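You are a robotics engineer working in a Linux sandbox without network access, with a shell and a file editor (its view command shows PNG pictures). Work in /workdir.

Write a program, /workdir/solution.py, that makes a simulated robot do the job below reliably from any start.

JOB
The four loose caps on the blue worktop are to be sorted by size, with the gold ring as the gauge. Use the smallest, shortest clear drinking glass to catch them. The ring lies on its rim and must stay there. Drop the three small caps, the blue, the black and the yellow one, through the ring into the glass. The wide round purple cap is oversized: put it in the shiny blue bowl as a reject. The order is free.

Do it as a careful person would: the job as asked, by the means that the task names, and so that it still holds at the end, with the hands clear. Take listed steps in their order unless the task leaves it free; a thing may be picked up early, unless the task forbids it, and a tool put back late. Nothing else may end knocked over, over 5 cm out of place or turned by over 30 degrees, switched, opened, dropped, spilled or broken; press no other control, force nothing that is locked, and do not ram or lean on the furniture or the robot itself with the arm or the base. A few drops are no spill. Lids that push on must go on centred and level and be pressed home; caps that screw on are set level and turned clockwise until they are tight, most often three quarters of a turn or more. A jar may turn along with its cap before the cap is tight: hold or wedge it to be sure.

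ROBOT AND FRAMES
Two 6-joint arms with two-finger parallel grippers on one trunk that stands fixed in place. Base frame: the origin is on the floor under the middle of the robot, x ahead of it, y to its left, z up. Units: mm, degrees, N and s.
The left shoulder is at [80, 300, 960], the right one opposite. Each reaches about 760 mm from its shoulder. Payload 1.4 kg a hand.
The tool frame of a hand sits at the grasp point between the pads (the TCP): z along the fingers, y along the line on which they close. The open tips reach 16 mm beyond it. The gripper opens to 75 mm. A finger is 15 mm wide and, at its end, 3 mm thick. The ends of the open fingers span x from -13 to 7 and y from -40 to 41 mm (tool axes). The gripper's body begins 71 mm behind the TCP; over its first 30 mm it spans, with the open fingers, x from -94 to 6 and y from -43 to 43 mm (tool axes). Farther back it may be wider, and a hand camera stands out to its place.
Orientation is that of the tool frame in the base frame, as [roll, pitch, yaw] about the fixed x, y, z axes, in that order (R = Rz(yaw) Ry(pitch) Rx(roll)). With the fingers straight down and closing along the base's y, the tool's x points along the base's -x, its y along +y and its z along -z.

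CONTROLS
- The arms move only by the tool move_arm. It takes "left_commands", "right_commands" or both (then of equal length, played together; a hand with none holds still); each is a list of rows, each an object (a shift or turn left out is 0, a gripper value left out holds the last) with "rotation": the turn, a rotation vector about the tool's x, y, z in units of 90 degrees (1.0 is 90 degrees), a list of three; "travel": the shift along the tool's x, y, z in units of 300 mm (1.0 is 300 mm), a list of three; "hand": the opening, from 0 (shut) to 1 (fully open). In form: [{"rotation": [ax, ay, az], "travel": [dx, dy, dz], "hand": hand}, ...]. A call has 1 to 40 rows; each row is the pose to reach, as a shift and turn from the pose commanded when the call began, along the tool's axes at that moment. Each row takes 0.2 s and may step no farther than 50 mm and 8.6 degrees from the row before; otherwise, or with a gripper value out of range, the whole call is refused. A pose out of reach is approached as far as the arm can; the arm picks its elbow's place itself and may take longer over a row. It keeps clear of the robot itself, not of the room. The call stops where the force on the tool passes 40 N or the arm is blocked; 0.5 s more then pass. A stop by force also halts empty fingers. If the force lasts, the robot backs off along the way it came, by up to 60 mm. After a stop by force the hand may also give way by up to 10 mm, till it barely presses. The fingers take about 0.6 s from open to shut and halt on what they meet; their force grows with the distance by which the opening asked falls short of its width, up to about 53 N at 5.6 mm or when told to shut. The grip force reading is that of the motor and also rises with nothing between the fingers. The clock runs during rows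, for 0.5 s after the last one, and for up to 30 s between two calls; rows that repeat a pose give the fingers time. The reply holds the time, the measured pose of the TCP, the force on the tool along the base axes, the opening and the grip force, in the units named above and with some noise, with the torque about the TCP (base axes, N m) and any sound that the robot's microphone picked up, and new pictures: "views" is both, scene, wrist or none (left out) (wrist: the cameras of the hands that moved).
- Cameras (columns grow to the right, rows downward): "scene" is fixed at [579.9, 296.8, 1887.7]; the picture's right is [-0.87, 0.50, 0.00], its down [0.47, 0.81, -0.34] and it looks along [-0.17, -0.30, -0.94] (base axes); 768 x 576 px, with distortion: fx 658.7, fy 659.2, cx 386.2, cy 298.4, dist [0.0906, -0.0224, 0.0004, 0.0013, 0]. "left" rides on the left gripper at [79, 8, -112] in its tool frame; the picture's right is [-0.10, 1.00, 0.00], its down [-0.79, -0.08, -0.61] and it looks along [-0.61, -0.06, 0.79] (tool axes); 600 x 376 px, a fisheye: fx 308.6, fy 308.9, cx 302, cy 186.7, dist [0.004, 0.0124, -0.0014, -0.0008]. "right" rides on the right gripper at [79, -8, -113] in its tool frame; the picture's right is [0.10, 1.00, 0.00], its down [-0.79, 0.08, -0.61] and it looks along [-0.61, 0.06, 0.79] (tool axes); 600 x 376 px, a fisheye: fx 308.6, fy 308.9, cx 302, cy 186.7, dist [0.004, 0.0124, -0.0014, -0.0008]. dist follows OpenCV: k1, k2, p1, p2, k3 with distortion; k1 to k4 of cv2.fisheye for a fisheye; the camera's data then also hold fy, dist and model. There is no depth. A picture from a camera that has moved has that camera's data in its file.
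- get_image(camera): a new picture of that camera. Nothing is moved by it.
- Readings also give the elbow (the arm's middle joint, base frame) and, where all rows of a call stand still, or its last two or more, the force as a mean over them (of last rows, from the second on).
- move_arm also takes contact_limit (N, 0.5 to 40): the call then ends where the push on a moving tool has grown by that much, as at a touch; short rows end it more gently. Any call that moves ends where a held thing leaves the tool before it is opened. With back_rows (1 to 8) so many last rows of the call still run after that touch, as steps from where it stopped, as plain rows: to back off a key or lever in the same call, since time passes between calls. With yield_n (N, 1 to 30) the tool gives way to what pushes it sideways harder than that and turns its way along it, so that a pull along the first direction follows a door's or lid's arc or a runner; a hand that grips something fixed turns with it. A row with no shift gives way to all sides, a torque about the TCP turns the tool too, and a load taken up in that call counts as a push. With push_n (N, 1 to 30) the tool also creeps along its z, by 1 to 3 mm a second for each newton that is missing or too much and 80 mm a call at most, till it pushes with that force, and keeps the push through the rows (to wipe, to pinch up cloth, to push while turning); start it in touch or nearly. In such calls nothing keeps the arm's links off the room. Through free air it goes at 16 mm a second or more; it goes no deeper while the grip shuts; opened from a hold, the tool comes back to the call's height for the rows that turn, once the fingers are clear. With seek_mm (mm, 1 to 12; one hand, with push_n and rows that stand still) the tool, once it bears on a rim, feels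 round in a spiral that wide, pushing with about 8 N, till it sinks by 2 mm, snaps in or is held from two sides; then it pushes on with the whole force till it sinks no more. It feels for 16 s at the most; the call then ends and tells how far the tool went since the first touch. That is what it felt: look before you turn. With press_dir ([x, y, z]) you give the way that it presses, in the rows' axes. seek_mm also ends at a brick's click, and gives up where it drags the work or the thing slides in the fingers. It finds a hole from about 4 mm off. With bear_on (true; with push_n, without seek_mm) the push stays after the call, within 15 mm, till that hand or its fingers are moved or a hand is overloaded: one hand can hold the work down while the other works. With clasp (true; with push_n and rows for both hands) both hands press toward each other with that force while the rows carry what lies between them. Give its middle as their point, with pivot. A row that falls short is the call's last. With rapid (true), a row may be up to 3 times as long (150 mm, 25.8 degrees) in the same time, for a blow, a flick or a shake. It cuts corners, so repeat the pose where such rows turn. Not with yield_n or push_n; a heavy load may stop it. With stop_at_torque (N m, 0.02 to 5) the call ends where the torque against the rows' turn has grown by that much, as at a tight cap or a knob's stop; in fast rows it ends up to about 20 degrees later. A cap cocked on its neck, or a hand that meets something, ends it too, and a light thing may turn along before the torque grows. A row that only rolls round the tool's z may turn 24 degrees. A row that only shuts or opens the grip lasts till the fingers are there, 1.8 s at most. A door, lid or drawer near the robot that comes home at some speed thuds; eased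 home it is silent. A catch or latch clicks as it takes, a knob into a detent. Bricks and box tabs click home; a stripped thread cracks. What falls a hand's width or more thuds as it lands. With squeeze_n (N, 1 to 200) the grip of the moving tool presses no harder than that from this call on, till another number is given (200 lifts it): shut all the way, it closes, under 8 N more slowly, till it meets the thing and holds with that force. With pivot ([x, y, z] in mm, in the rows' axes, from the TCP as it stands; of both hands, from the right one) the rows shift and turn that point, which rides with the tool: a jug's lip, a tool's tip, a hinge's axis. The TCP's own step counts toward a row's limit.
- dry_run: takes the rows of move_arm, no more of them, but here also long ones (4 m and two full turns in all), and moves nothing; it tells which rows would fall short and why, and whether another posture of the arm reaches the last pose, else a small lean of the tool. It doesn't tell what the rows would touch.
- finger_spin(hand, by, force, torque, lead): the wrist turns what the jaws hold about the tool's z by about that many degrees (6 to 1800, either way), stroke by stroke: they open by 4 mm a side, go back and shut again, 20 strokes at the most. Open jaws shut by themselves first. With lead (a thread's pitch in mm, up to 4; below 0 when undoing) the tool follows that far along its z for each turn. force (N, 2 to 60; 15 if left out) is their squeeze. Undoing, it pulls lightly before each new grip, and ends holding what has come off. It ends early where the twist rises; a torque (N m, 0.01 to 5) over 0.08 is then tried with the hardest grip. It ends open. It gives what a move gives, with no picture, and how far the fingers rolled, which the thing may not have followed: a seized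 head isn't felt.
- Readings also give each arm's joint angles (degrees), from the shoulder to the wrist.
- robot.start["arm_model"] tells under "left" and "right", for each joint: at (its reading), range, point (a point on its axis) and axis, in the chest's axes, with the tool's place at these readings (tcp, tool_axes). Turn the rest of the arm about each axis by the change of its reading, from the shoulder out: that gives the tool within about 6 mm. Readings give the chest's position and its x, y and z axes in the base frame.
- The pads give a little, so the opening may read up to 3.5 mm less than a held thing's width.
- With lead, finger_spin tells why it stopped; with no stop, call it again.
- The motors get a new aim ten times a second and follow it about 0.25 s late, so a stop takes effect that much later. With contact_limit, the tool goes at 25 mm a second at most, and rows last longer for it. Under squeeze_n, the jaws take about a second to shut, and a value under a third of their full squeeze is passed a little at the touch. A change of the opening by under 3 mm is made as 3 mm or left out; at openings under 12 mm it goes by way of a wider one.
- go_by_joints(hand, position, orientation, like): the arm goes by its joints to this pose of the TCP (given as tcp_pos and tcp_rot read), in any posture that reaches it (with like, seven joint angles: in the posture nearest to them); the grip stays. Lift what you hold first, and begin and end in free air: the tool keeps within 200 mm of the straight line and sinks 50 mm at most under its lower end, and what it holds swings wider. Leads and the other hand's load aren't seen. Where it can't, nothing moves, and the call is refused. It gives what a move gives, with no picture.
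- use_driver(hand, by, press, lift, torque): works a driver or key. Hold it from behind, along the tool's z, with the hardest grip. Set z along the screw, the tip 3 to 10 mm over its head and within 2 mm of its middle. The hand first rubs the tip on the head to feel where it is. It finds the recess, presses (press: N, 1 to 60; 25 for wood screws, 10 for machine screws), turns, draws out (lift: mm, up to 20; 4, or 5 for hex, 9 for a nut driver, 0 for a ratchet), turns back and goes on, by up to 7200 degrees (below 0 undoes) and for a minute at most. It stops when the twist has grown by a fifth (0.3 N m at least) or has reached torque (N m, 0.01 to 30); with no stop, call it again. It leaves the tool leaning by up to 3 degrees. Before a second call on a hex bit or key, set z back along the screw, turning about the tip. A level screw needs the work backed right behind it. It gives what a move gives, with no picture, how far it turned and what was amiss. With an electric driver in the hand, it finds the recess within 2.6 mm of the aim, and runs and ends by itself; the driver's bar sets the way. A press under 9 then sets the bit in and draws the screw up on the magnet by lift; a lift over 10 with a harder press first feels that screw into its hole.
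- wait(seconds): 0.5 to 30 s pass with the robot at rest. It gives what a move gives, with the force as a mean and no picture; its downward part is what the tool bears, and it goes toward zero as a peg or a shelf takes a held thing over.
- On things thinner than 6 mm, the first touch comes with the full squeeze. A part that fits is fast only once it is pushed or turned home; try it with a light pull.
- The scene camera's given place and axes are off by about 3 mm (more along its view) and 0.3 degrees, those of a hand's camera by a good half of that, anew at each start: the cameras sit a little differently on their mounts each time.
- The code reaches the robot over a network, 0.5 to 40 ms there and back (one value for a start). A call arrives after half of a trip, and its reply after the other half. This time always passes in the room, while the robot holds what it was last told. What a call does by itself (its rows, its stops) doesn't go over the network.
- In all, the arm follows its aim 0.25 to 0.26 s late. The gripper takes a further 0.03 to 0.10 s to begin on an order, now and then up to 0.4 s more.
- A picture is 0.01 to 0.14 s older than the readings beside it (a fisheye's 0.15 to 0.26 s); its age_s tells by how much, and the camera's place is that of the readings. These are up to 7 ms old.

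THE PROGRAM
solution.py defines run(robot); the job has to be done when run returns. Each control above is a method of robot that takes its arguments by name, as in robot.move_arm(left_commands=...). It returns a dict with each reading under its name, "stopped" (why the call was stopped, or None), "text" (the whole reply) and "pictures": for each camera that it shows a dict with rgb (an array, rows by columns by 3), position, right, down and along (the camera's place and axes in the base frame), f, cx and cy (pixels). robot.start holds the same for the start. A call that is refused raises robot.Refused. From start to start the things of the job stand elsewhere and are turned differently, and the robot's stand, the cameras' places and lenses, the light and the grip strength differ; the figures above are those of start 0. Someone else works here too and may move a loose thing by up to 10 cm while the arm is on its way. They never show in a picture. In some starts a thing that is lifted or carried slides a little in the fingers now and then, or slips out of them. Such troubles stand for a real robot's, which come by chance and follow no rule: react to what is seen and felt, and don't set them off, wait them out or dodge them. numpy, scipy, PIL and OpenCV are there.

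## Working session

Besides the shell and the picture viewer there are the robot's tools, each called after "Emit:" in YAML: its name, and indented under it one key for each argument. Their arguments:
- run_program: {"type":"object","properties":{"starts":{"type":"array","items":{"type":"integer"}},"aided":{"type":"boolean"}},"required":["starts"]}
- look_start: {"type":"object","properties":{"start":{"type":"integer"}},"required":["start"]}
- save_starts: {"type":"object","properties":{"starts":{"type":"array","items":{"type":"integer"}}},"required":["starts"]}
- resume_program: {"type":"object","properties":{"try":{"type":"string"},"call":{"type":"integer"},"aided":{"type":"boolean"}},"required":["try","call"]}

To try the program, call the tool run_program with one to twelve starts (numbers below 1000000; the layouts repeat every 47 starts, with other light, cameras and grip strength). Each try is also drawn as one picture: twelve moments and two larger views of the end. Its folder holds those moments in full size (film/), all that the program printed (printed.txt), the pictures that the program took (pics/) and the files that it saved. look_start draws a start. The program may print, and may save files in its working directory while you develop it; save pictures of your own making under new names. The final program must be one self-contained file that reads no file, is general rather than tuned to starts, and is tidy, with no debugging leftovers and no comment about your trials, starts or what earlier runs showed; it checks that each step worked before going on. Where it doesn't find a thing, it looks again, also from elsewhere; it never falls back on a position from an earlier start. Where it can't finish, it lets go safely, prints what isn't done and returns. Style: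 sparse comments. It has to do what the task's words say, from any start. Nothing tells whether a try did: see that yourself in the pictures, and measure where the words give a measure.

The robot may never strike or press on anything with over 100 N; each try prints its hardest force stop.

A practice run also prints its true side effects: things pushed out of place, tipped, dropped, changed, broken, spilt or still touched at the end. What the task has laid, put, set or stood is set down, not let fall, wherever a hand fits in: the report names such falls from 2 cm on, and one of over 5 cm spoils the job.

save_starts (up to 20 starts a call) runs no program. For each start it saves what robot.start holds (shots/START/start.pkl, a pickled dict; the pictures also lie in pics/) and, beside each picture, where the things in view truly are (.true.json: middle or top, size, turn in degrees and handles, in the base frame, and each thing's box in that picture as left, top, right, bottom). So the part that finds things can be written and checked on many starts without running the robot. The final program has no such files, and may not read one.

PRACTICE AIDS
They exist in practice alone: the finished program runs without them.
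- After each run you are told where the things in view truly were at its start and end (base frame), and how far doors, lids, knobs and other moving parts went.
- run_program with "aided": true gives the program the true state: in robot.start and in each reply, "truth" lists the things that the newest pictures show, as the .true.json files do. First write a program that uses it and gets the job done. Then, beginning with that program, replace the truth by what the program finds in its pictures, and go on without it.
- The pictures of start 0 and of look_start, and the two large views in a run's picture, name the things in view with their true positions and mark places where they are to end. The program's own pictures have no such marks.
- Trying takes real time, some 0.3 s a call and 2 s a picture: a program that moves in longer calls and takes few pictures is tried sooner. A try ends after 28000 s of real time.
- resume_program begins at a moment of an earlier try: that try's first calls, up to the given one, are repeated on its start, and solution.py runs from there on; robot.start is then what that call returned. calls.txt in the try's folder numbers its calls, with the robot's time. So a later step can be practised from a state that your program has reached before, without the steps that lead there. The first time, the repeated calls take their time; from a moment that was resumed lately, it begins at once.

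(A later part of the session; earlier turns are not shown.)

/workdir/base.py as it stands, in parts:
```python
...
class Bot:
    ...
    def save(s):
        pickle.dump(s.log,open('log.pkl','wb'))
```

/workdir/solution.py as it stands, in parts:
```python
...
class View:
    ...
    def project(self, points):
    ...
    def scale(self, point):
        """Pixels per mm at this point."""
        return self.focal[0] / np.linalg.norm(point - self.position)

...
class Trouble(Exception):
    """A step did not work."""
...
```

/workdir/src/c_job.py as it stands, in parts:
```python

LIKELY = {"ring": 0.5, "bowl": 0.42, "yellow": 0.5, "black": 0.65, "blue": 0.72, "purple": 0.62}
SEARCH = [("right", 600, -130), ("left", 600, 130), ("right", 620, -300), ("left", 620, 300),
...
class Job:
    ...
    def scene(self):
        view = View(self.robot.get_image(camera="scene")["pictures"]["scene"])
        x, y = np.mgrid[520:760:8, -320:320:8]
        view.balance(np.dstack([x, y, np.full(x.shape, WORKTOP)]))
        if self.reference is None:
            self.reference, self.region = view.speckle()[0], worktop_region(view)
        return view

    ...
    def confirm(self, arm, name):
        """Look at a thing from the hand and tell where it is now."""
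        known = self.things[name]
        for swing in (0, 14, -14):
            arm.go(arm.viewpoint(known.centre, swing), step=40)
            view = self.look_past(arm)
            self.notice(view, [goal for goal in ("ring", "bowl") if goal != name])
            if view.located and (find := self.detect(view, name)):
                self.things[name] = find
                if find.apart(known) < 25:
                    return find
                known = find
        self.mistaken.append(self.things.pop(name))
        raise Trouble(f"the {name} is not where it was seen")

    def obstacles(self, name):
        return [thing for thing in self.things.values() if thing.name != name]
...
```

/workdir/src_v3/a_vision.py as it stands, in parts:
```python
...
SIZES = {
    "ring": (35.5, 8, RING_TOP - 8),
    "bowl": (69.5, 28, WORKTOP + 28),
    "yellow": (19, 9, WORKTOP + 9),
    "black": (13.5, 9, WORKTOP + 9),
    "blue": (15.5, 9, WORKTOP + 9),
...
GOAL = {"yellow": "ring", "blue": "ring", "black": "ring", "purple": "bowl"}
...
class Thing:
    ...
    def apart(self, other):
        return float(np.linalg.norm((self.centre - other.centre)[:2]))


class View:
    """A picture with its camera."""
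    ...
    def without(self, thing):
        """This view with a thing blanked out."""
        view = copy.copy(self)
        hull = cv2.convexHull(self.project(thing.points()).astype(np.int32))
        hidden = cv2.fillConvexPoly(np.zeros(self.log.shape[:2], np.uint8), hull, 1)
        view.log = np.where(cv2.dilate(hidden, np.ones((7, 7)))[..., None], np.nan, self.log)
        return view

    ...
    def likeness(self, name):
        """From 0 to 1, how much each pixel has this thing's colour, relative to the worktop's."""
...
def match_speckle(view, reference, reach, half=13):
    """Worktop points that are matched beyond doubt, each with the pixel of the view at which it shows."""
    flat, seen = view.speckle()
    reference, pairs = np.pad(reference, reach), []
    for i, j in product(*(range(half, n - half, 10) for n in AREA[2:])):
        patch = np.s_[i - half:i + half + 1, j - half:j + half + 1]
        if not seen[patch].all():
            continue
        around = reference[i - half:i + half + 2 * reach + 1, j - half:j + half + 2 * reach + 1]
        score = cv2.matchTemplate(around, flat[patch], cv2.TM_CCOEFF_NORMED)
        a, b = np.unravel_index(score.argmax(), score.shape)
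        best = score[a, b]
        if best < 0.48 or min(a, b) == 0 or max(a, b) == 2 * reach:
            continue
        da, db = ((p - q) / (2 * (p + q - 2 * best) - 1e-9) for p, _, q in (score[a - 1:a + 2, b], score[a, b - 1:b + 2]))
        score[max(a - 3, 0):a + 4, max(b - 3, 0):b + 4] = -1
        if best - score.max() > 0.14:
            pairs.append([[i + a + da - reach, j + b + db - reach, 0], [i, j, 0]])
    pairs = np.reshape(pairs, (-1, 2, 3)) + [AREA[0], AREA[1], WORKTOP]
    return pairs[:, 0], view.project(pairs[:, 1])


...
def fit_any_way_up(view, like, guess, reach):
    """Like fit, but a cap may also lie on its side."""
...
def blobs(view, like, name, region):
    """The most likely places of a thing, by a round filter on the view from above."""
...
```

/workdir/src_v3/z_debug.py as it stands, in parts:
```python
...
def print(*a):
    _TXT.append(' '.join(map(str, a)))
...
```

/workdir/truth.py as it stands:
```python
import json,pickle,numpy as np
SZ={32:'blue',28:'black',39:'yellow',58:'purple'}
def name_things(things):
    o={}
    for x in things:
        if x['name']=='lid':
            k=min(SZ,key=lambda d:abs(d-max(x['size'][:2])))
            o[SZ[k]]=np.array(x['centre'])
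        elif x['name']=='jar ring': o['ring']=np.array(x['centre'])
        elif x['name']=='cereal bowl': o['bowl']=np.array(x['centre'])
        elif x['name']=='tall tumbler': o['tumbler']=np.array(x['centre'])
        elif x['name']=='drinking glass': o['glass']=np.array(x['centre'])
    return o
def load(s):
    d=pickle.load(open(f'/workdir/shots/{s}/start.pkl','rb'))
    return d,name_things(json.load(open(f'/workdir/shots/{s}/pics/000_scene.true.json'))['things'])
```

View /workdir/v/a.png

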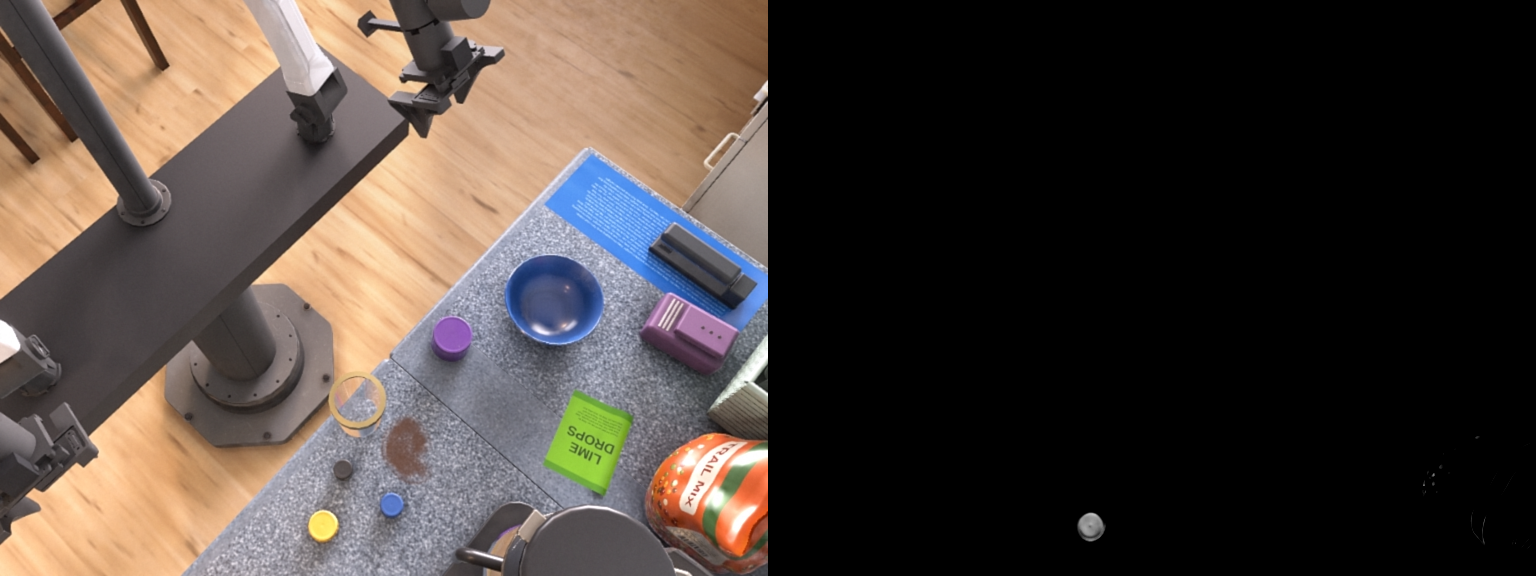

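```bash
cd /workdir && cat > t_s5.py <<'E'
exec(open('src/a_vision.py').read()+open('src/b_plan.py').read()+open('src/c_job.py').read())
import pickle,glob
from truth import load
np.set_printoptions(precision=2,suppress=True,linewidth=200)
class Rb:
    def get_image(s,camera): return s.start
F={k:[] for k in SIZES}
for s in list(range(60))+list(range(1000,1080)):
    d,o=load(s); rb=Rb(); rb.start=d; job=Job(rb); v=job.scene()
    for k in ('yellow',):
        v2=v.without(Thing('ring',o['ring'].astype(float))); like=v2.likeness(k)
        F[k].append(max([fit_any_way_up(v2,like,b,7).score for b in blobs(v2,like,k,job.region) if b.apart(Thing(k,o[k]))>25],default=0))
print('scene false',np.percentile(F['yellow'],[50,95,99,100]))
W=[]
for f in sorted(glob.glob('runs/025*/log.pkl')):
    L=pickle.load(open(f,'rb')); s=int(f.split('start')[1].split('/')[0])%47; d,o=load(s); rb=Rb(); rb.start={**d,'pictures':{'scene':L['pics'][0]}}; job=Job(rb); job.scene()
    for i,info in L['views'].items():
        v=View(L['pics'][i])
        if v.fisheye and info['located'] and i>8 and i%2:
            v.position,v.axes,v.white=info['position'],info['axes'],info['white']
            v=v.without(Thing('ring',o['ring'].astype(float))); like=v.likeness('yellow')
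            W.append(max([fit_any_way_up(v,like,b,7).score for b in blobs(v,like,'yellow',job.region) if b.apart(Thing('ring',o['ring']))>36],default=0))
print('wrist false',len(W),np.percentile(W,[50,95,99,100]))
E
python3 t_s5.py
```

```text
scene false [0. 0. 0. 0.]
wrist false 97 [0.   0.83 0.89 0.9 ]
```

```bash
cd /workdir && python3 - <<'E'
s=open('t_s5.py').read()
s=s.replace("for s in list(range(60))+list(range(1000,1080)):","for s in [0]:").replace("W.append(max([fit_any_way_up(v,like,b,7).score for b in blobs(v,like,'yellow',job.region) if b.apart(Thing('ring',o['ring']))>36],default=0))",
"W.append(0); [print(f[9:18],i,t.centre,(t.centre-o['ring'])[:2],round(t.score,2),t.lying) for t in [fit_any_way_up(v,like,b,7) for b in blobs(v,like,'yellow',job.region)] if t.apart(Thing('ring',o['ring']))>35.5 and t.score>.3]")
exec(s)
E
```

```text
scene false [0. 0. 0. 0.]
start2380 9 [823.66  12.08 923.  ] [189.66 111.08] 0.51 False
start2380 13 [813.13  44.66 923.  ] [179.13 143.66] 0.34 False
start2396 9 [768.56 104.62 923.  ] [235.56 120.62] 0.37 False
wrist false 97 [0. 0. 0. 0.]
```

```bash
cd /workdir && python3 - <<'E'
p='src/c_job.py'; s=open(p).read()
def rep(a,b):
    global s
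    assert s.count(a)==1,(a,s.count(a)); s=s.replace(a,b)
rep('''        raise Trouble(f"the {name} is not where it was seen")

    def obstacles''','''        raise Trouble(f"{'it' if name in GOAL else 'the ' + name} is not where it was seen")

    def obstacles''')
rep('''LIKELY = {"ring": 0.5,''','''# The least score at which a find counts, and the places on the worktop that a searching hand looks at.
LIKELY = {"ring": 0.5,''')
open(p,'w').write(s)
p='src/a_vision.py'; s=open(p).read()
rep('''        da, db = ((p - q) / (2 * (p + q - 2 * best) - 1e-9) for p, _, q in (score[a - 1:a + 2, b], score[a, b - 1:b + 2]))
''','''        da, db = ((p - q) / (2 * (p + q - 2 * best) - 1e-9)
                  for p, _, q in (score[a - 1:a + 2, b], score[a, b - 1:b + 2]))
''')
open(p,'w').write(s)
E
./build.sh final; wc -l solution.py; awk 'length>120{print FILENAME": "FNR}' solution.py; python3 -m pyflakes solution.py 2>&1 | head; grep -n "open(\|pickle\|truth\|print(\|#" solution.py; python3 - <<'E'
import ast,re
src=open('/workdir/solution.py').read(); t=ast.parse(src)
names=[n.name for n in ast.walk(t) if isinstance(n,(ast.FunctionDef,ast.ClassDef))]+[x.id for n in t.body if isinstance(n,ast.Assign) for x in n.targets]
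print('unused:',[n for n in names if len(re.findall(r'\b'+n+r'\b',src))<2])
print([4700+l for l in (0,2,3,4,17,18,19,20,26,35,38,42)])
E
```

```text
881 solution.py
python3.13: No module named pyflakes
21:AREA = (400.0, -520.0, 440, 1020)  # mapped part of the room: first x, first y, length, width
23:# Radius, half height, and height of the middle when upright.
310:CARRY = RING_TOP + 55  # height of the TCP between places
390:        self.white = None  # the worktop's colour in this hand's camera, known once it has located itself
391:        self.held = None  # the cap in the fingers, in the tool frame
392:        self.grasp = None  # how it was taken
595:        # A stretched arm holds its height poorly, so it gets more room.
638:# The least score at which a find counts, and the places on the worktop that a searching hand looks at.
649:        self.things = {}  # where each thing was last seen
650:        self.mistaken = []  # finds that a closer look did not bear out
740:        # A far goal is only reached with the fingers leaning well forward, so the cap is taken that way.
826:                print(f"Trouble with the {name} cap: {trouble}")
861:                    print(f"Trouble with the {arm.name} arm: {trouble}")
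871:                    print(f"Trouble with the {name} cap: {trouble}")
881:    print("Not done: " + "; ".join(left) if left else "All four caps are sorted.")
unused: ['run']
[4700, 4702, 4703, 4704, 4717, 4718, 4719, 4720, 4726, 4735, 4738, 4742]
```

Emit:
run_program:
  starts: [4700,4702,4703,4704,4717,4718,4719,4720,4726,4735,4738,4742]
  aided: false

```text
start 4700: the program ran to its end; ended at 187 s after 107 calls; force stops 0; side effects: none; picture: runs/026_start4700/film.png
truly, at the start (base frame, mm): lid middle [590.0, -140.0, 923.0], turned -180.0 degrees; glass top [511.0, -51.0, 921.0], turned 161.0 degrees; lid middle [510.0, -150.0, 923.0], turned -180.0 degrees; lid middle [540.0, -220.0, 923.0], turned -180.0 degrees; lid middle [500.0, 90.0, 934.0], turned -180.0 degrees; breakfast bowl top [570.0, 227.0, 920.0], turned 9.0 degrees; jar ring middle [511.0, -51.0, 1012.0], turned 161.0 degrees; cereal bowl middle [570.0, 227.0, 942.0], turned 9.0 degrees; jar gripper middle [570.0, -452.0, 927.0], turned -120.0 degrees; tall tumbler middle [600.0, -350.0, 994.0], turned -180.0 degrees; drinking glass middle [511.0, -51.0, 959.0], turned 161.0 degrees; blue leaflet middle [630.0, 428.0, 914.0], its own corners [[800.0, 491.0, 914.0], [460.0, 490.0, 914.0], [460.0, 366.0, 914.0], [800.0, 366.0, 914.0]], 100% lying open; cross screwdriver middle [500.0, -610.0, 929.0], turned -96.0 degrees; stapler arm middle [686.0, 425.0, 957.0], turned to -0.0 degrees (shut 0.0, open 6.0); narrow drawer middle [663.0, -461.0, 764.0], slid to 0.0 (shut 0.0, open 354.0); snack box middle [730.0, -342.0, 934.0], turned 180.0 degrees
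truly, at the end (base frame, mm): lid middle [507.0, -47.0, 948.0], turned -166.0 degrees; glass top [511.0, -51.0, 921.0], turned 161.0 degrees; lid middle [511.0, -53.0, 966.0], turned -169.0 degrees; lid middle [510.0, -54.0, 930.0], turned -160.0 degrees; lid middle [571.0, 228.0, 940.0], turned -162.0 degrees; breakfast bowl top [570.0, 227.0, 920.0], turned 9.0 degrees; jar ring middle [511.0, -51.0, 1012.0], turned 162.0 degrees; tall tumbler middle [600.0, -350.0, 994.0], turned -180.0 degrees; cereal bowl middle [570.0, 227.0, 942.0], turned 9.0 degrees; jar gripper middle [570.0, -452.0, 927.0], turned -120.0 degrees; cross screwdriver middle [500.0, -610.0, 929.0], turned -96.0 degrees; drinking glass middle [511.0, -51.0, 959.0], turned 161.0 degrees; blue leaflet middle [630.0, 428.0, 914.0], its own corners [[800.0, 491.0, 914.0], [460.0, 490.0, 914.0], [460.0, 366.0, 914.0], [800.0, 366.0, 914.0]], 100% lying open; stapler arm middle [686.0, 425.0, 957.0], turned to -0.0 degrees (shut 0.0, open 6.0); air fryer heat dial middle [686.0, -494.0, 1189.0], turned to 0.0 degrees (shut 0.0, open 270.0)
truly, parts that move: stapler arm turns from 0 (shut) to 6 (open) degrees: -0 at the start, -0 to -0 on the way, -0 at the end; narrow drawer slides from 0 (shut) to 354 (open) mm: 0 at the start, 0 to 0 on the way, 0 at the end; wide drawer slides from 0 (shut) to 354 (open) mm: 0 at the start, 0 to 0 on the way, 0 at the end; coffee maker pod lid turns from 0 (shut) to 95 (open) degrees: -0 at the start, -0 to -0 on the way, -0 at the end; air fryer heat dial turns from 0 (shut) to 270 (open) degrees: 0 at the start, 0 to 0 on the way, 0 at the end; coffee maker filter lid turns from 0 (shut) to 95 (open) degrees: -0 at the start, -0 to -0 on the way, -0 at the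 end
All four caps are sorted.

start 4702: the program ran to its end; ended at 169 s after 103 calls; force stops 0; side effects: none; picture: runs/026_start4702/film.png
truly, at the start (base frame, mm): lid middle [690.0, -140.0, 923.0], turned -180.0 degrees; glass top [627.0, -14.0, 921.0], turned 61.0 degrees; lid middle [610.0, -150.0, 923.0], turned -180.0 degrees; lid middle [640.0, -220.0, 923.0], turned -180.0 degrees; lid middle [600.0, 90.0, 934.0], turned -180.0 degrees; breakfast bowl top [684.0, 232.0, 920.0], turned 109.0 degrees; jar ring middle [627.0, -14.0, 1012.0], turned 61.0 degrees; cereal bowl middle [684.0, 232.0, 942.0], turned 109.0 degrees; jar gripper middle [670.0, -452.0, 927.0], turned -120.0 degrees; tall tumbler middle [700.0, -350.0, 994.0], turned -180.0 degrees; blue leaflet middle [730.0, 428.0, 914.0], its own corners [[900.0, 491.0, 914.0], [560.0, 490.0, 914.0], [560.0, 366.0, 914.0], [900.0, 366.0, 914.0]], 100% lying open; cross screwdriver middle [600.0, -610.0, 929.0], turned -96.0 degrees; drinking glass middle [627.0, -14.0, 959.0], turned 61.0 degrees; stapler arm middle [786.0, 425.0, 957.0], turned to -0.0 degrees (shut 0.0, open 6.0); narrow drawer middle [763.0, -461.0, 764.0], slid to 0.0 (shut 0.0, open 354.0); snack box middle [830.0, -342.0, 934.0], turned 180.0 degrees
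truly, at the end (base frame, mm): lid middle [634.0, -12.0, 948.0], turned -164.0 degrees; glass top [627.0, -14.0, 921.0], turned 61.0 degrees; lid middle [626.0, -16.0, 966.0], turned -170.0 degrees; lid middle [684.0, 233.0, 940.0], turned -164.0 degrees; breakfast bowl top [684.0, 232.0, 920.0], turned 109.0 degrees; jar ring middle [627.0, -14.0, 1012.0], turned 61.0 degrees; tall tumbler middle [700.0, -350.0, 994.0], turned -180.0 degrees; jar gripper middle [670.0, -452.0, 927.0], turned -120.0 degrees; cereal bowl middle [684.0, 232.0, 942.0], turned 109.0 degrees; cross screwdriver middle [600.0, -610.0, 929.0], turned -96.0 degrees
truly, parts that move: stapler arm turns from 0 (shut) to 6 (open) degrees: -0 at the start, -0 to -0 on the way, -0 at the end; narrow drawer slides from 0 (shut) to 354 (open) mm: 0 at the start, 0 to 0 on the way, 0 at the end; wide drawer slides from 0 (shut) to 354 (open) mm: 0 at the start, 0 to 0 on the way, 0 at the end; coffee maker pod lid turns from 0 (shut) to 95 (open) degrees: -0 at the start, -0 to -0 on the way, -0 at the end; air fryer heat dial turns from 0 (shut) to 270 (open) degrees: 0 at the start, 0 to 0 on the way, 0 at the end; air fryer basket slides from 0 (shut) to 180 (open) mm: 0 at the start, 0 to 0 on the way, 0 at the end; coffee maker filter lid turns from 0 (shut) to 95 (open) degrees: -0 at the start, -0 to -0 on the way, -0 at the end
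All four caps are sorted.

start 4703: the program ran to its end; ended at 186 s after 105 calls; force stops 0; side effects: none; picture: runs/026_start4703/film.png
truly, at the start (base frame, mm): lid middle [640.0, -190.0, 923.0], turned -180.0 degrees; glass top [541.0, -80.0, 921.0], turned -30.0 degrees; lid middle [560.0, -200.0, 923.0], turned -180.0 degrees; lid middle [590.0, -270.0, 923.0], turned -180.0 degrees; lid middle [550.0, 40.0, 934.0], turned -180.0 degrees; breakfast bowl top [688.0, 72.0, 920.0], turned 167.0 degrees; jar ring middle [541.0, -80.0, 1012.0], turned -30.0 degrees; drinking glass middle [541.0, -80.0, 959.0], turned -30.0 degrees; tall tumbler middle [650.0, -400.0, 994.0], turned -180.0 degrees; blue leaflet middle [680.0, 378.0, 914.0], its own corners [[850.0, 441.0, 914.0], [510.0, 440.0, 914.0], [510.0, 316.0, 914.0], [850.0, 316.0, 914.0]], 100% lying open; jar gripper middle [620.0, -502.0, 927.0], turned -120.0 degrees; stapler arm middle [736.0, 375.0, 957.0], turned to -0.0 degrees (shut 0.0, open 6.0); cereal bowl middle [688.0, 72.0, 942.0], turned 167.0 degrees; stapler middle [750.0, 375.0, 935.0], turned -90.0 degrees; cross screwdriver middle [550.0, -660.0, 929.0], turned -96.0 degrees; wide drawer middle [711.0, -119.0, 761.0], slid to 0.0 (shut 0.0, open 354.0)
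truly, at the end (base frame, mm): lid middle [541.0, -82.0, 948.0], turned -166.0 degrees; glass top [541.0, -80.0, 921.0], turned -30.0 degrees; lid middle [540.0, -82.0, 966.0], turned -165.0 degrees; lid middle [542.0, -81.0, 930.0], turned -159.0 degrees; lid middle [689.0, 68.0, 940.0], turned -173.0 degrees; breakfast bowl top [688.0, 72.0, 920.0], turned 167.0 degrees; jar ring middle [541.0, -80.0, 1012.0], turned -30.0 degrees; drinking glass middle [541.0, -80.0, 959.0], turned -30.0 degrees; tall tumbler middle [650.0, -400.0, 994.0], turned -180.0 degrees; jar gripper middle [620.0, -502.0, 927.0], turned -120.0 degrees; blue leaflet middle [680.0, 378.0, 914.0], its own corners [[850.0, 441.0, 914.0], [510.0, 440.0, 914.0], [510.0, 316.0, 914.0], [850.0, 316.0, 914.0]], 100% lying open; cross screwdriver middle [550.0, -660.0, 929.0], turned -96.0 degrees
truly, parts that move: stapler arm turns from 0 (shut) to 6 (open) degrees: -0 at the start, -0 to -0 on the way, -0 at the end; wide drawer slides from 0 (shut) to 354 (open) mm: 0 at the start, 0 to 0 on the way, 0 at the end; narrow drawer slides from 0 (shut) to 354 (open) mm: 0 at the start, 0 to 0 on the way, 0 at the end; coffee maker filter lid turns from 0 (shut) to 95 (open) degrees: -0 at the start, -0 to -0 on the way, -0 at the end; air fryer heat dial turns from 0 (shut) to 270 (open) degrees: 0 at the start, 0 to 0 on the way, 0 at the end; coffee maker pod lid turns from 0 (shut) to 95 (open) degrees: -0 at the start, -0 to -0 on the way, -0 at the end
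All four caps are sorted.

start 4704: the program ran to its end; ended at 183 s after 103 calls; force stops 0; side effects: none; picture: runs/026_start4704/film.png
truly, at the start (base frame, mm): lid middle [640.0, -140.0, 923.0], turned -180.0 degrees; glass top [540.0, 1.0, 921.0], turned 170.0 degrees; lid middle [560.0, -150.0, 923.0], turned -180.0 degrees; lid middle [590.0, -220.0, 923.0], turned -180.0 degrees; lid middle [550.0, 90.0, 934.0], turned -180.0 degrees; breakfast bowl top [714.0, 108.0, 920.0], turned 74.0 degrees; jar ring middle [540.0, 1.0, 1012.0], turned 170.0 degrees; jar gripper middle [620.0, -452.0, 927.0], turned -120.0 degrees; tall tumbler middle [650.0, -350.0, 994.0], turned -180.0 degrees; blue leaflet middle [680.0, 428.0, 914.0], its own corners [[850.0, 491.0, 914.0], [510.0, 490.0, 914.0], [510.0, 366.0, 914.0], [850.0, 366.0, 914.0]], 100% lying open; drinking glass middle [540.0, 1.0, 959.0], turned 170.0 degrees; cross screwdriver middle [550.0, -610.0, 929.0], turned -96.0 degrees; stapler arm middle [736.0, 425.0, 957.0], turned to -0.0 degrees (shut 0.0, open 6.0); cereal bowl middle [714.0, 108.0, 942.0], turned 74.0 degrees; narrow drawer middle [713.0, -461.0, 764.0], slid to 0.0 (shut 0.0, open 354.0); stapler middle [750.0, 425.0, 935.0], turned -90.0 degrees
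truly, at the end (base frame, mm): lid middle [548.0, 7.0, 948.0], turned -172.0 degrees; glass top [540.0, 1.0, 921.0], turned 170.0 degrees; lid middle [547.0, 4.0, 966.0], turned -165.0 degrees; lid middle [546.0, 2.0, 930.0], turned -159.0 degrees; lid middle [714.0, 111.0, 940.0], turned -158.0 degrees; breakfast bowl top [713.0, 109.0, 920.0], turned 72.0 degrees; jar ring middle [540.0, 1.0, 1012.0], turned 170.0 degrees; tall tumbler middle [650.0, -350.0, 994.0], turned -180.0 degrees; jar gripper middle [620.0, -452.0, 927.0], turned -120.0 degrees; cross screwdriver middle [550.0, -610.0, 929.0], turned -96.0 degrees; drinking glass middle [540.0, 1.0, 959.0], turned 170.0 degrees; blue leaflet middle [680.0, 428.0, 914.0], its own corners [[850.0, 491.0, 914.0], [510.0, 490.0, 914.0], [510.0, 366.0, 914.0], [850.0, 366.0, 914.0]], 100% lying open
truly, parts that move: stapler arm turns from 0 (shut) to 6 (open) degrees: -0 at the start, -0 to -0 on the way, -0 at the end; narrow drawer slides from 0 (shut) to 354 (open) mm: 0 at the start, 0 to 0 on the way, 0 at the end; wide drawer slides from 0 (shut) to 354 (open) mm: 0 at the start, 0 to 0 on the way, 0 at the end; coffee maker pod lid turns from 0 (shut) to 95 (open) degrees: -0 at the start, -0 to -0 on the way, -0 at the end; coffee maker filter lid turns from 0 (shut) to 95 (open) degrees: -0 at the start, -0 to -0 on the way, -0 at the end; air fryer heat dial turns from 0 (shut) to 270 (open) degrees: 0 at the start, 0 to 0 on the way, 0 at the end
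All four caps are sorted.

start 4717: the program ran to its end; ended at 195 s after 119 calls; force stops 0; side effects: none; picture: runs/026_start4717/film.png
truly, at the start (base frame, mm): lid middle [690.0, -140.0, 923.0], turned -180.0 degrees; glass top [570.0, -20.0, 921.0], turned 172.0 degrees; lid middle [610.0, -150.0, 923.0], turned -180.0 degrees; lid middle [640.0, -220.0, 923.0], turned -180.0 degrees; lid middle [600.0, 90.0, 934.0], turned -180.0 degrees; breakfast bowl top [655.0, 264.0, 920.0], turned 125.0 degrees; jar ring middle [571.0, -20.0, 1012.0], turned 172.0 degrees; cereal bowl middle [655.0, 264.0, 942.0], turned 125.0 degrees; jar gripper middle [670.0, -452.0, 927.0], turned -120.0 degrees; tall tumbler middle [700.0, -350.0, 994.0], turned -180.0 degrees; drinking glass middle [570.0, -20.0, 959.0], turned 172.0 degrees; blue leaflet middle [730.0, 428.0, 914.0], its own corners [[900.0, 491.0, 914.0], [560.0, 490.0, 914.0], [560.0, 366.0, 914.0], [900.0, 366.0, 914.0]], 100% lying open; cross screwdriver middle [600.0, -610.0, 929.0], turned -96.0 degrees; stapler arm middle [786.0, 425.0, 957.0], turned to -0.0 degrees (shut 0.0, open 6.0); narrow drawer middle [763.0, -461.0, 764.0], slid to 0.0 (shut 0.0, open 354.0); snack box middle [830.0, -342.0, 934.0], turned 180.0 degrees
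truly, at the end (base frame, mm): lid middle [579.0, -13.0, 948.0], turned -167.0 degrees; glass top [570.0, -20.0, 921.0], turned 172.0 degrees; lid middle [558.0, -25.0, 953.0], turned 118.0 degrees; lid middle [569.0, -17.0, 930.0], turned -158.0 degrees; lid middle [655.0, 266.0, 940.0], turned -159.0 degrees; breakfast bowl top [655.0, 264.0, 920.0], turned 125.0 degrees; jar ring middle [570.0, -20.0, 1012.0], turned 172.0 degrees; cereal bowl middle [655.0, 264.0, 942.0], turned 125.0 degrees; tall tumbler middle [700.0, -350.0, 994.0], turned -180.0 degrees; drinking glass middle [570.0, -20.0, 959.0], turned 172.0 degrees; jar gripper middle [670.0, -452.0, 927.0], turned -120.0 degrees
truly, parts that move: stapler arm turns from 0 (shut) to 6 (open) degrees: -0 at the start, -0 to -0 on the way, -0 at the end; narrow drawer slides from 0 (shut) to 354 (open) mm: 0 at the start, 0 to 0 on the way, 0 at the end; wide drawer slides from 0 (shut) to 354 (open) mm: 0 at the start, 0 to 0 on the way, 0 at the end; coffee maker pod lid turns from 0 (shut) to 95 (open) degrees: -0 at the start, -0 to -0 on the way, -0 at the end; air fryer heat dial turns from 0 (shut) to 270 (open) degrees: 0 at the start, 0 to 0 on the way, 0 at the end; coffee maker filter lid turns from 0 (shut) to 95 (open) degrees: -0 at the start, -0 to -0 on the way, -0 at the end
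All four caps are sorted.

start 4718: the program ran to its end; ended at 179 s after 107 calls; force stops 0; side effects: none; picture: runs/026_start4718/film.png
truly, at the start (base frame, mm): lid middle [640.0, -190.0, 923.0], turned -180.0 degrees; glass top [645.0, 16.0, 921.0], turned -80.0 degrees; lid middle [560.0, -200.0, 923.0], turned -180.0 degrees; lid middle [590.0, -270.0, 923.0], turned -180.0 degrees; lid middle [550.0, 40.0, 934.0], turned -180.0 degrees; breakfast bowl top [554.0, 170.0, 920.0], turned -175.0 degrees; jar ring middle [645.0, 16.0, 1012.0], turned -80.0 degrees; cereal bowl middle [554.0, 170.0, 942.0], turned -175.0 degrees; tall tumbler middle [650.0, -400.0, 994.0], turned -180.0 degrees; blue leaflet middle [680.0, 378.0, 914.0], its own corners [[850.0, 441.0, 914.0], [510.0, 440.0, 914.0], [510.0, 316.0, 914.0], [850.0, 316.0, 914.0]], 100% lying open; jar gripper middle [620.0, -502.0, 927.0], turned -120.0 degrees; stapler arm middle [736.0, 375.0, 957.0], turned to -0.0 degrees (shut 0.0, open 6.0); stapler middle [750.0, 375.0, 935.0], turned -90.0 degrees; cross screwdriver middle [550.0, -660.0, 929.0], turned -96.0 degrees; wide drawer middle [711.0, -119.0, 761.0], slid to 0.0 (shut 0.0, open 354.0); drinking glass middle [645.0, 16.0, 959.0], turned -80.0 degrees
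truly, at the end (base frame, mm): lid middle [654.0, 19.0, 948.0], turned -160.0 degrees; glass top [645.0, 16.0, 921.0], turned -80.0 degrees; lid middle [649.0, 16.0, 966.0], turned -164.0 degrees; lid middle [554.0, 171.0, 940.0], turned 162.0 degrees; breakfast bowl top [554.0, 170.0, 920.0], turned -175.0 degrees; jar ring middle [645.0, 16.0, 1012.0], turned -80.0 degrees; cereal bowl middle [554.0, 170.0, 942.0], turned -175.0 degrees; tall tumbler middle [650.0, -400.0, 994.0], turned -180.0 degrees; jar gripper middle [620.0, -502.0, 927.0], turned -120.0 degrees; blue leaflet middle [680.0, 378.0, 914.0], its own corners [[850.0, 441.0, 914.0], [510.0, 440.0, 914.0], [510.0, 316.0, 914.0], [850.0, 316.0, 914.0]], 100% lying open; cross screwdriver middle [550.0, -660.0, 929.0], turned -96.0 degrees
truly, parts that move: stapler arm turns from 0 (shut) to 6 (open) degrees: -0 at the start, -0 to -0 on the way, -0 at the end; wide drawer slides from 0 (shut) to 354 (open) mm: 0 at the start, 0 to 0 on the way, 0 at the end; narrow drawer slides from 0 (shut) to 354 (open) mm: 0 at the start, 0 to 0 on the way, 0 at the end; coffee maker pod lid turns from 0 (shut) to 95 (open) degrees: -0 at the start, -0 to -0 on the way, -0 at the end; air fryer heat dial turns from 0 (shut) to 270 (open) degrees: 0 at the start, 0 to 0 on the way, 0 at the end; coffee maker filter lid turns from 0 (shut) to 95 (open) degrees: -0 at the start, -0 to -0 on the way, -0 at the end
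All four caps are sorted.

start 4719: the program ran to its end; ended at 185 s after 114 calls; force stops 0; side effects: none; picture: runs/026_start4719/film.png
truly, at the start (base frame, mm): lid middle [640.0, -140.0, 923.0], turned -180.0 degrees; glass top [637.0, -58.0, 921.0], turned -146.0 degrees; lid middle [560.0, -150.0, 923.0], turned -180.0 degrees; lid middle [590.0, -220.0, 923.0], turned -180.0 degrees; lid middle [550.0, 90.0, 934.0], turned -180.0 degrees; breakfast bowl top [706.0, 143.0, 920.0], turned -31.0 degrees; jar ring middle [637.0, -58.0, 1012.0], turned -146.0 degrees; jar gripper middle [620.0, -452.0, 927.0], turned -120.0 degrees; tall tumbler middle [650.0, -350.0, 994.0], turned -180.0 degrees; blue leaflet middle [680.0, 428.0, 914.0], its own corners [[850.0, 491.0, 914.0], [510.0, 490.0, 914.0], [510.0, 366.0, 914.0], [850.0, 366.0, 914.0]], 100% lying open; cross screwdriver middle [550.0, -610.0, 929.0], turned -96.0 degrees; drinking glass middle [637.0, -58.0, 959.0], turned -146.0 degrees; cereal bowl middle [706.0, 143.0, 942.0], turned -31.0 degrees; stapler arm middle [736.0, 425.0, 957.0], turned to -0.0 degrees (shut 0.0, open 6.0); narrow drawer middle [713.0, -461.0, 764.0], slid to 0.0 (shut 0.0, open 354.0); snack box middle [780.0, -342.0, 934.0], turned 180.0 degrees
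truly, at the end (base frame, mm): lid middle [648.0, -54.0, 948.0], turned 161.0 degrees; glass top [637.0, -58.0, 921.0], turned -145.0 degrees; lid middle [623.0, -62.0, 953.0], turned 111.0 degrees; lid middle [632.0, -62.0, 930.0], turned -167.0 degrees; lid middle [704.0, 143.0, 940.0], turned -168.0 degrees; breakfast bowl top [705.0, 143.0, 920.0], turned -32.0 degrees; jar ring middle [637.0, -58.0, 1012.0], turned -145.0 degrees; tall tumbler middle [650.0, -350.0, 994.0], turned -180.0 degrees; jar gripper middle [620.0, -452.0, 927.0], turned -120.0 degrees; cross screwdriver middle [550.0, -610.0, 929.0], turned -96.0 degrees; blue leaflet middle [680.0, 428.0, 914.0], its own corners [[850.0, 491.0, 914.0], [510.0, 490.0, 914.0], [510.0, 366.0, 914.0], [850.0, 366.0, 914.0]], 100% lying open
truly, parts that move: stapler arm turns from 0 (shut) to 6 (open) degrees: -0 at the start, -0 to -0 on the way, -0 at the end; narrow drawer slides from 0 (shut) to 354 (open) mm: 0 at the start, 0 to 0 on the way, 0 at the end; wide drawer slides from 0 (shut) to 354 (open) mm: 0 at the start, 0 to 0 on the way, 0 at the end; coffee maker pod lid turns from 0 (shut) to 95 (open) degrees: -0 at the start, -0 to -0 on the way, -0 at the end; coffee maker filter lid turns from 0 (shut) to 95 (open) degrees: -0 at the start, -0 to -0 on the way, -0 at the end; air fryer heat dial turns from 0 (shut) to 270 (open) degrees: 0 at the start, 0 to 0 on the way, 0 at the end
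All four caps are sorted.

start 4720: the program ran to its end; ended at 173 s after 106 calls; force stops 0; side effects: none; picture: runs/026_start4720/film.png
truly, at the start (base frame, mm): lid middle [640.0, -90.0, 923.0], turned -180.0 degrees; glass top [646.0, 4.0, 921.0], turned 176.0 degrees; lid middle [560.0, -100.0, 923.0], turned -180.0 degrees; lid middle [590.0, -170.0, 923.0], turned -180.0 degrees; lid middle [550.0, 140.0, 934.0], turned -180.0 degrees; breakfast bowl top [599.0, 298.0, 920.0], turned 2.0 degrees; jar ring middle [646.0, 4.0, 1012.0], turned 176.0 degrees; cereal bowl middle [599.0, 298.0, 942.0], turned 2.0 degrees; jar gripper middle [620.0, -402.0, 927.0], turned -120.0 degrees; tall tumbler middle [650.0, -300.0, 994.0], turned -180.0 degrees; cross screwdriver middle [550.0, -560.0, 929.0], turned -96.0 degrees; blue leaflet middle [680.0, 478.0, 914.0], its own corners [[850.0, 541.0, 914.0], [510.0, 540.0, 914.0], [510.0, 416.0, 914.0], [850.0, 416.0, 914.0]], 100% lying open; narrow drawer middle [713.0, -411.0, 764.0], slid to 0.0 (shut 0.0, open 354.0); snack box middle [780.0, -292.0, 934.0], turned 180.0 degrees; stapler arm middle [736.0, 475.0, 957.0], turned to -0.0 degrees (shut 0.0, open 6.0); drinking glass middle [646.0, 4.0, 959.0], turned 176.0 degrees
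truly, at the end (base frame, mm): lid middle [648.0, 9.0, 948.0], turned -169.0 degrees; glass top [646.0, 4.0, 921.0], turned 176.0 degrees; lid middle [655.0, 7.0, 966.0], turned -169.0 degrees; lid middle [649.0, 6.0, 930.0], turned -163.0 degrees; lid middle [597.0, 300.0, 940.0], turned -162.0 degrees; breakfast bowl top [599.0, 298.0, 920.0], turned 2.0 degrees; jar ring middle [646.0, 4.0, 1012.0], turned 176.0 degrees; cereal bowl middle [599.0, 298.0, 942.0], turned 2.0 degrees; jar gripper middle [620.0, -402.0, 927.0], turned -120.0 degrees; cross screwdriver middle [550.0, -560.0, 929.0], turned -96.0 degrees; tall tumbler middle [650.0, -300.0, 994.0], turned -180.0 degrees; blue leaflet middle [680.0, 478.0, 914.0], its own corners [[850.0, 541.0, 914.0], [510.0, 540.0, 914.0], [510.0, 416.0, 914.0], [850.0, 416.0, 914.0]], 100% lying open
truly, parts that move: narrow drawer slides from 0 (shut) to 354 (open) mm: 0 at the start, 0 to 0 on the way, 0 at the end; stapler arm turns from 0 (shut) to 6 (open) degrees: -0 at the start, -0 to -0 on the way, -0 at the end; wide drawer slides from 0 (shut) to 354 (open) mm: 0 at the start, 0 to 0 on the way, 0 at the end; coffee maker pod lid turns from 0 (shut) to 95 (open) degrees: -0 at the start, -0 to -0 on the way, -0 at the end; coffee maker filter lid turns from 0 (shut) to 95 (open) degrees: -0 at the start, -0 to -0 on the way, -0 at the end; air fryer heat dial turns from 0 (shut) to 270 (open) degrees: 0 at the start, 0 to 0 on the way, 0 at the end
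All four caps are sorted.

start 4726: the program ran to its end; ended at 178 s after 104 calls; force stops 0; side effects: none; picture: runs/026_start4726/film.png
truly, at the start (base frame, mm): lid middle [690.0, -190.0, 923.0], turned -180.0 degrees; glass top [573.0, -57.0, 921.0], turned -174.0 degrees; lid middle [610.0, -200.0, 923.0], turned -180.0 degrees; lid middle [640.0, -270.0, 923.0], turned -180.0 degrees; lid middle [600.0, 40.0, 934.0], turned -180.0 degrees; breakfast bowl top [742.0, 133.0, 920.0], turned 82.0 degrees; jar ring middle [574.0, -57.0, 1012.0], turned -174.0 degrees; drinking glass middle [573.0, -57.0, 959.0], turned -174.0 degrees; tall tumbler middle [700.0, -400.0, 994.0], turned -180.0 degrees; jar gripper middle [670.0, -502.0, 927.0], turned -120.0 degrees; blue leaflet middle [730.0, 378.0, 914.0], its own corners [[900.0, 441.0, 914.0], [560.0, 440.0, 914.0], [560.0, 316.0, 914.0], [900.0, 316.0, 914.0]], 100% lying open; cereal bowl middle [742.0, 133.0, 942.0], turned 82.0 degrees; stapler arm middle [786.0, 375.0, 957.0], turned to -0.0 degrees (shut 0.0, open 6.0); cross screwdriver middle [600.0, -660.0, 929.0], turned -96.0 degrees; wide drawer middle [761.0, -119.0, 761.0], slid to 0.0 (shut 0.0, open 354.0); stapler middle [800.0, 375.0, 935.0], turned -90.0 degrees
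truly, at the end (base frame, mm): lid middle [574.0, -60.0, 948.0], turned -164.0 degrees; glass top [573.0, -57.0, 921.0], turned -174.0 degrees; lid middle [576.0, -57.0, 966.0], turned -164.0 degrees; lid middle [572.0, -59.0, 930.0], turned -157.0 degrees; lid middle [745.0, 134.0, 940.0], turned -171.0 degrees; breakfast bowl top [742.0, 133.0, 920.0], turned 82.0 degrees; jar ring middle [574.0, -57.0, 1012.0], turned -174.0 degrees; drinking glass middle [573.0, -57.0, 959.0], turned -174.0 degrees; tall tumbler middle [700.0, -400.0, 994.0], turned -180.0 degrees; jar gripper middle [670.0, -502.0, 927.0], turned -120.0 degrees
truly, parts that move: stapler arm turns from 0 (shut) to 6 (open) degrees: -0 at the start, -0 to -0 on the way, -0 at the end; wide drawer slides from 0 (shut) to 354 (open) mm: 0 at the start, 0 to 0 on the way, 0 at the end; narrow drawer slides from 0 (shut) to 354 (open) mm: 0 at the start, 0 to 0 on the way, 0 at the end; coffee maker pod lid turns from 0 (shut) to 95 (open) degrees: -0 at the start, -0 to -0 on the way, -0 at the end; coffee maker filter lid turns from 0 (shut) to 95 (open) degrees: -0 at the start, -0 to -0 on the way, -0 at the end; air fryer heat dial turns from 0 (shut) to 270 (open) degrees: 0 at the start, 0 to 0 on the way, 0 at the end
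All four caps are sorted.

start 4735: the program ran to its end; ended at 181 s after 105 calls; force stops 0; side effects: none; picture: runs/026_start4735/film.png
truly, at the start (base frame, mm): lid middle [640.0, -140.0, 923.0], turned -180.0 degrees; glass top [545.0, -55.0, 921.0], turned -114.0 degrees; lid middle [560.0, -150.0, 923.0], turned -180.0 degrees; lid middle [590.0, -220.0, 923.0], turned -180.0 degrees; lid middle [550.0, 90.0, 934.0], turned -180.0 degrees; breakfast bowl top [717.0, 139.0, 920.0], turned -156.0 degrees; jar ring middle [545.0, -55.0, 1012.0], turned -114.0 degrees; jar gripper middle [620.0, -452.0, 927.0], turned -120.0 degrees; tall tumbler middle [650.0, -350.0, 994.0], turned -180.0 degrees; drinking glass middle [545.0, -55.0, 959.0], turned -114.0 degrees; blue leaflet middle [680.0, 428.0, 914.0], its own corners [[850.0, 491.0, 914.0], [510.0, 490.0, 914.0], [510.0, 366.0, 914.0], [850.0, 366.0, 914.0]], 100% lying open; cross screwdriver middle [550.0, -610.0, 929.0], turned -96.0 degrees; cereal bowl middle [717.0, 139.0, 942.0], turned -156.0 degrees; stapler arm middle [736.0, 425.0, 957.0], turned to -0.0 degrees (shut 0.0, open 6.0); narrow drawer middle [713.0, -461.0, 764.0], slid to 0.0 (shut 0.0, open 354.0); snack box middle [780.0, -342.0, 934.0], turned 180.0 degrees
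truly, at the end (base frame, mm): lid middle [536.0, -62.0, 948.0], turned 174.0 degrees; glass top [545.0, -55.0, 921.0], turned -114.0 degrees; lid middle [555.0, -45.0, 953.0], turned 143.0 degrees; lid middle [720.0, 141.0, 940.0], turned -157.0 degrees; breakfast bowl top [717.0, 139.0, 920.0], turned -156.0 degrees; jar ring middle [545.0, -55.0, 1012.0], turned -114.0 degrees; tall tumbler middle [650.0, -350.0, 994.0], turned -180.0 degrees; jar gripper middle [620.0, -452.0, 927.0], turned -120.0 degrees; drinking glass middle [545.0, -55.0, 959.0], turned -114.0 degrees; cross screwdriver middle [550.0, -610.0, 929.0], turned -96.0 degrees; blue leaflet middle [680.0, 428.0, 914.0], its own corners [[850.0, 491.0, 914.0], [510.0, 490.0, 914.0], [510.0, 366.0, 914.0], [850.0, 366.0, 914.0]], 100% lying open
truly, parts that move: stapler arm turns from 0 (shut) to 6 (open) degrees: -0 at the start, -0 to -0 on the way, -0 at the end; narrow drawer slides from 0 (shut) to 354 (open) mm: 0 at the start, 0 to 0 on the way, 0 at the end; wide drawer slides from 0 (shut) to 354 (open) mm: 0 at the start, 0 to 0 on the way, 0 at the end; coffee maker pod lid turns from 0 (shut) to 95 (open) degrees: -0 at the start, -0 to -0 on the way, -0 at the end; coffee maker filter lid turns from 0 (shut) to 95 (open) degrees: -0 at the start, -0 to -0 on the way, -0 at the end; air fryer heat dial turns from 0 (shut) to 270 (open) degrees: 0 at the start, 0 to 0 on the way, 0 at the end
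All four caps are sorted.

start 4738: the program ran to its end; ended at 185 s after 110 calls; force stops 0; side effects: none; picture: runs/026_start4738/film.png
truly, at the start (base frame, mm): lid middle [640.0, -90.0, 923.0], turned -180.0 degrees; glass top [641.0, 73.0, 921.0], turned -32.0 degrees; lid middle [560.0, -100.0, 923.0], turned -180.0 degrees; lid middle [590.0, -170.0, 923.0], turned -180.0 degrees; lid middle [550.0, 140.0, 934.0], turned -180.0 degrees; breakfast bowl top [614.0, 328.0, 920.0], turned -79.0 degrees; jar ring middle [641.0, 73.0, 1012.0], turned -32.0 degrees; cereal bowl middle [614.0, 328.0, 942.0], turned -79.0 degrees; jar gripper middle [620.0, -402.0, 927.0], turned -120.0 degrees; tall tumbler middle [650.0, -300.0, 994.0], turned -180.0 degrees; cross screwdriver middle [550.0, -560.0, 929.0], turned -96.0 degrees; blue leaflet middle [680.0, 478.0, 914.0], its own corners [[850.0, 541.0, 914.0], [510.0, 540.0, 914.0], [510.0, 416.0, 914.0], [850.0, 416.0, 914.0]], 100% lying open; drinking glass middle [641.0, 73.0, 959.0], turned -32.0 degrees; narrow drawer middle [713.0, -411.0, 764.0], slid to 0.0 (shut 0.0, open 354.0); snack box middle [780.0, -292.0, 934.0], turned 180.0 degrees; stapler arm middle [736.0, 475.0, 957.0], turned to -0.0 degrees (shut 0.0, open 6.0)
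truly, at the end (base frame, mm): lid middle [649.0, 80.0, 948.0], turned -165.0 degrees; glass top [641.0, 73.0, 921.0], turned -32.0 degrees; lid middle [614.0, 328.0, 940.0], turned -159.0 degrees; breakfast bowl top [614.0, 328.0, 920.0], turned -79.0 degrees; jar ring middle [641.0, 73.0, 1012.0], turned -32.0 degrees; cereal bowl middle [614.0, 328.0, 942.0], turned -79.0 degrees; tall tumbler middle [650.0, -300.0, 994.0], turned -180.0 degrees; jar gripper middle [620.0, -402.0, 927.0], turned -120.0 degrees; cross screwdriver middle [550.0, -560.0, 929.0], turned -96.0 degrees; blue leaflet middle [680.0, 478.0, 914.0], its own corners [[850.0, 541.0, 914.0], [510.0, 540.0, 914.0], [510.0, 416.0, 914.0], [850.0, 416.0, 914.0]], 100% lying open; drinking glass middle [641.0, 73.0, 959.0], turned -32.0 degrees
truly, parts that move: narrow drawer slides from 0 (shut) to 354 (open) mm: 0 at the start, 0 to 0 on the way, 0 at the end; stapler arm turns from 0 (shut) to 6 (open) degrees: -0 at the start, -0 to -0 on the way, -0 at the end; wide drawer slides from 0 (shut) to 354 (open) mm: 0 at the start, 0 to 0 on the way, 0 at the end; coffee maker pod lid turns from 0 (shut) to 95 (open) degrees: -0 at the start, -0 to -0 on the way, -0 at the end; coffee maker filter lid turns from 0 (shut) to 95 (open) degrees: -0 at the start, -0 to -0 on the way, -0 at the end; air fryer heat dial turns from 0 (shut) to 270 (open) degrees: 0 at the start, 0 to 0 on the way, 0 at the end
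All four caps are sorted.

start 4742: the program ran to its end; ended at 171 s after 104 calls; force stops 0; side effects: none; picture: runs/026_start4742/film.png
truly, at the start (base frame, mm): lid middle [690.0, -190.0, 923.0], turned -180.0 degrees; glass top [680.0, -49.0, 921.0], turned 161.0 degrees; lid middle [610.0, -200.0, 923.0], turned -180.0 degrees; lid middle [640.0, -270.0, 923.0], turned -180.0 degrees; lid middle [600.0, 40.0, 934.0], turned -180.0 degrees; breakfast bowl top [680.0, 218.0, 920.0], turned 95.0 degrees; jar ring middle [680.0, -49.0, 1012.0], turned 161.0 degrees; cereal bowl middle [680.0, 218.0, 942.0], turned 95.0 degrees; tall tumbler middle [700.0, -400.0, 994.0], turned -180.0 degrees; jar gripper middle [670.0, -502.0, 927.0], turned -120.0 degrees; blue leaflet middle [730.0, 378.0, 914.0], its own corners [[900.0, 441.0, 914.0], [560.0, 440.0, 914.0], [560.0, 316.0, 914.0], [900.0, 316.0, 914.0]], 100% lying open; drinking glass middle [680.0, -49.0, 959.0], turned 161.0 degrees; cross screwdriver middle [600.0, -660.0, 929.0], turned -96.0 degrees; stapler arm middle [786.0, 375.0, 957.0], turned to -0.0 degrees (shut 0.0, open 6.0); wide drawer middle [761.0, -119.0, 761.0], slid to 0.0 (shut 0.0, open 354.0); stapler middle [800.0, 375.0, 935.0], turned -90.0 degrees
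truly, at the end (base frame, mm): glass top [680.0, -49.0, 921.0], turned 161.0 degrees; lid middle [685.0, -45.0, 966.0], turned -174.0 degrees; lid middle [681.0, 219.0, 940.0], turned -161.0 degrees; breakfast bowl top [680.0, 218.0, 920.0], turned 95.0 degrees; jar ring middle [680.0, -49.0, 1012.0], turned 161.0 degrees; cereal bowl middle [680.0, 218.0, 942.0], turned 95.0 degrees; tall tumbler middle [700.0, -400.0, 994.0], turned -180.0 degrees; jar gripper middle [670.0, -502.0, 927.0], turned -120.0 degrees
truly, parts that move: stapler arm turns from 0 (shut) to 6 (open) degrees: -0 at the start, -0 to -0 on the way, -0 at the end; wide drawer slides from 0 (shut) to 354 (open) mm: 0 at the start, 0 to 0 on the way, 0 at the end; narrow drawer slides from 0 (shut) to 354 (open) mm: 0 at the start, 0 to 0 on the way, 0 at the end; coffee maker pod lid turns from 0 (shut) to 95 (open) degrees: -0 at the start, -0 to -0 on the way, -0 at the end; coffee maker filter lid turns from 0 (shut) to 95 (open) degrees: -0 at the start, -0 to -0 on the way, -0 at the end; air fryer heat dial turns from 0 (shut) to 270 (open) degrees: 0 at the start, 0 to 0 on the way, 0 at the end
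All four caps are sorted.
```

```bash
cd /workdir && cp solution.py sol_final_026.py && cat > endpics.py <<'E'
import sys,glob,json,numpy as np,cv2,solution as S
from PIL import Image
from truth import load
run=sys.argv[1]; cols=[]
for s in sys.argv[2:]:
    d=f'runs/{run}_start{s}/pics'; _,o=load(int(s)%47); tiles=[]
    for cam,half in (('right',62),('scene',125)):
        f=sorted(glob.glob(f'{d}/*_{cam}.png'))[-1]; rgb=np.array(Image.open(f).convert('RGB')); j=json.load(open(f[:-3]+'json'))
        j=j.get('camera',j) if isinstance(j.get('camera'),dict) else j
        v=S.View({**j,'rgb':rgb}); p=np.r_[o['ring'][:2],965.] if cam=='right' else (o['ring']+o['bowl']+o['blue']+o['yellow'])/4+[0,40,0]
        h=int(half*v.scale(p)*(1.2 if cam=='right' else 2.3)); c=v.project(p).round().astype(int)+300
        t=np.pad(rgb,((300,300),(300,300),(0,0)))[c[1]-h:c[1]+h,c[0]-h:c[0]+h]
        t=cv2.resize(t[::-1,::-1] if cam=='right' else t,(290,290),interpolation=cv2.INTER_CUBIC)
        tiles.append(cv2.putText(t.copy(),s,(4,18),0,.6,(255,255,0),2))
    cols.append(np.vstack(tiles))
Image.fromarray(np.hstack(cols)).save('v/a.png')
E
python3 endpics.py 026 4702 4718 4735 4738 4742
```

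```text
(no output)
```

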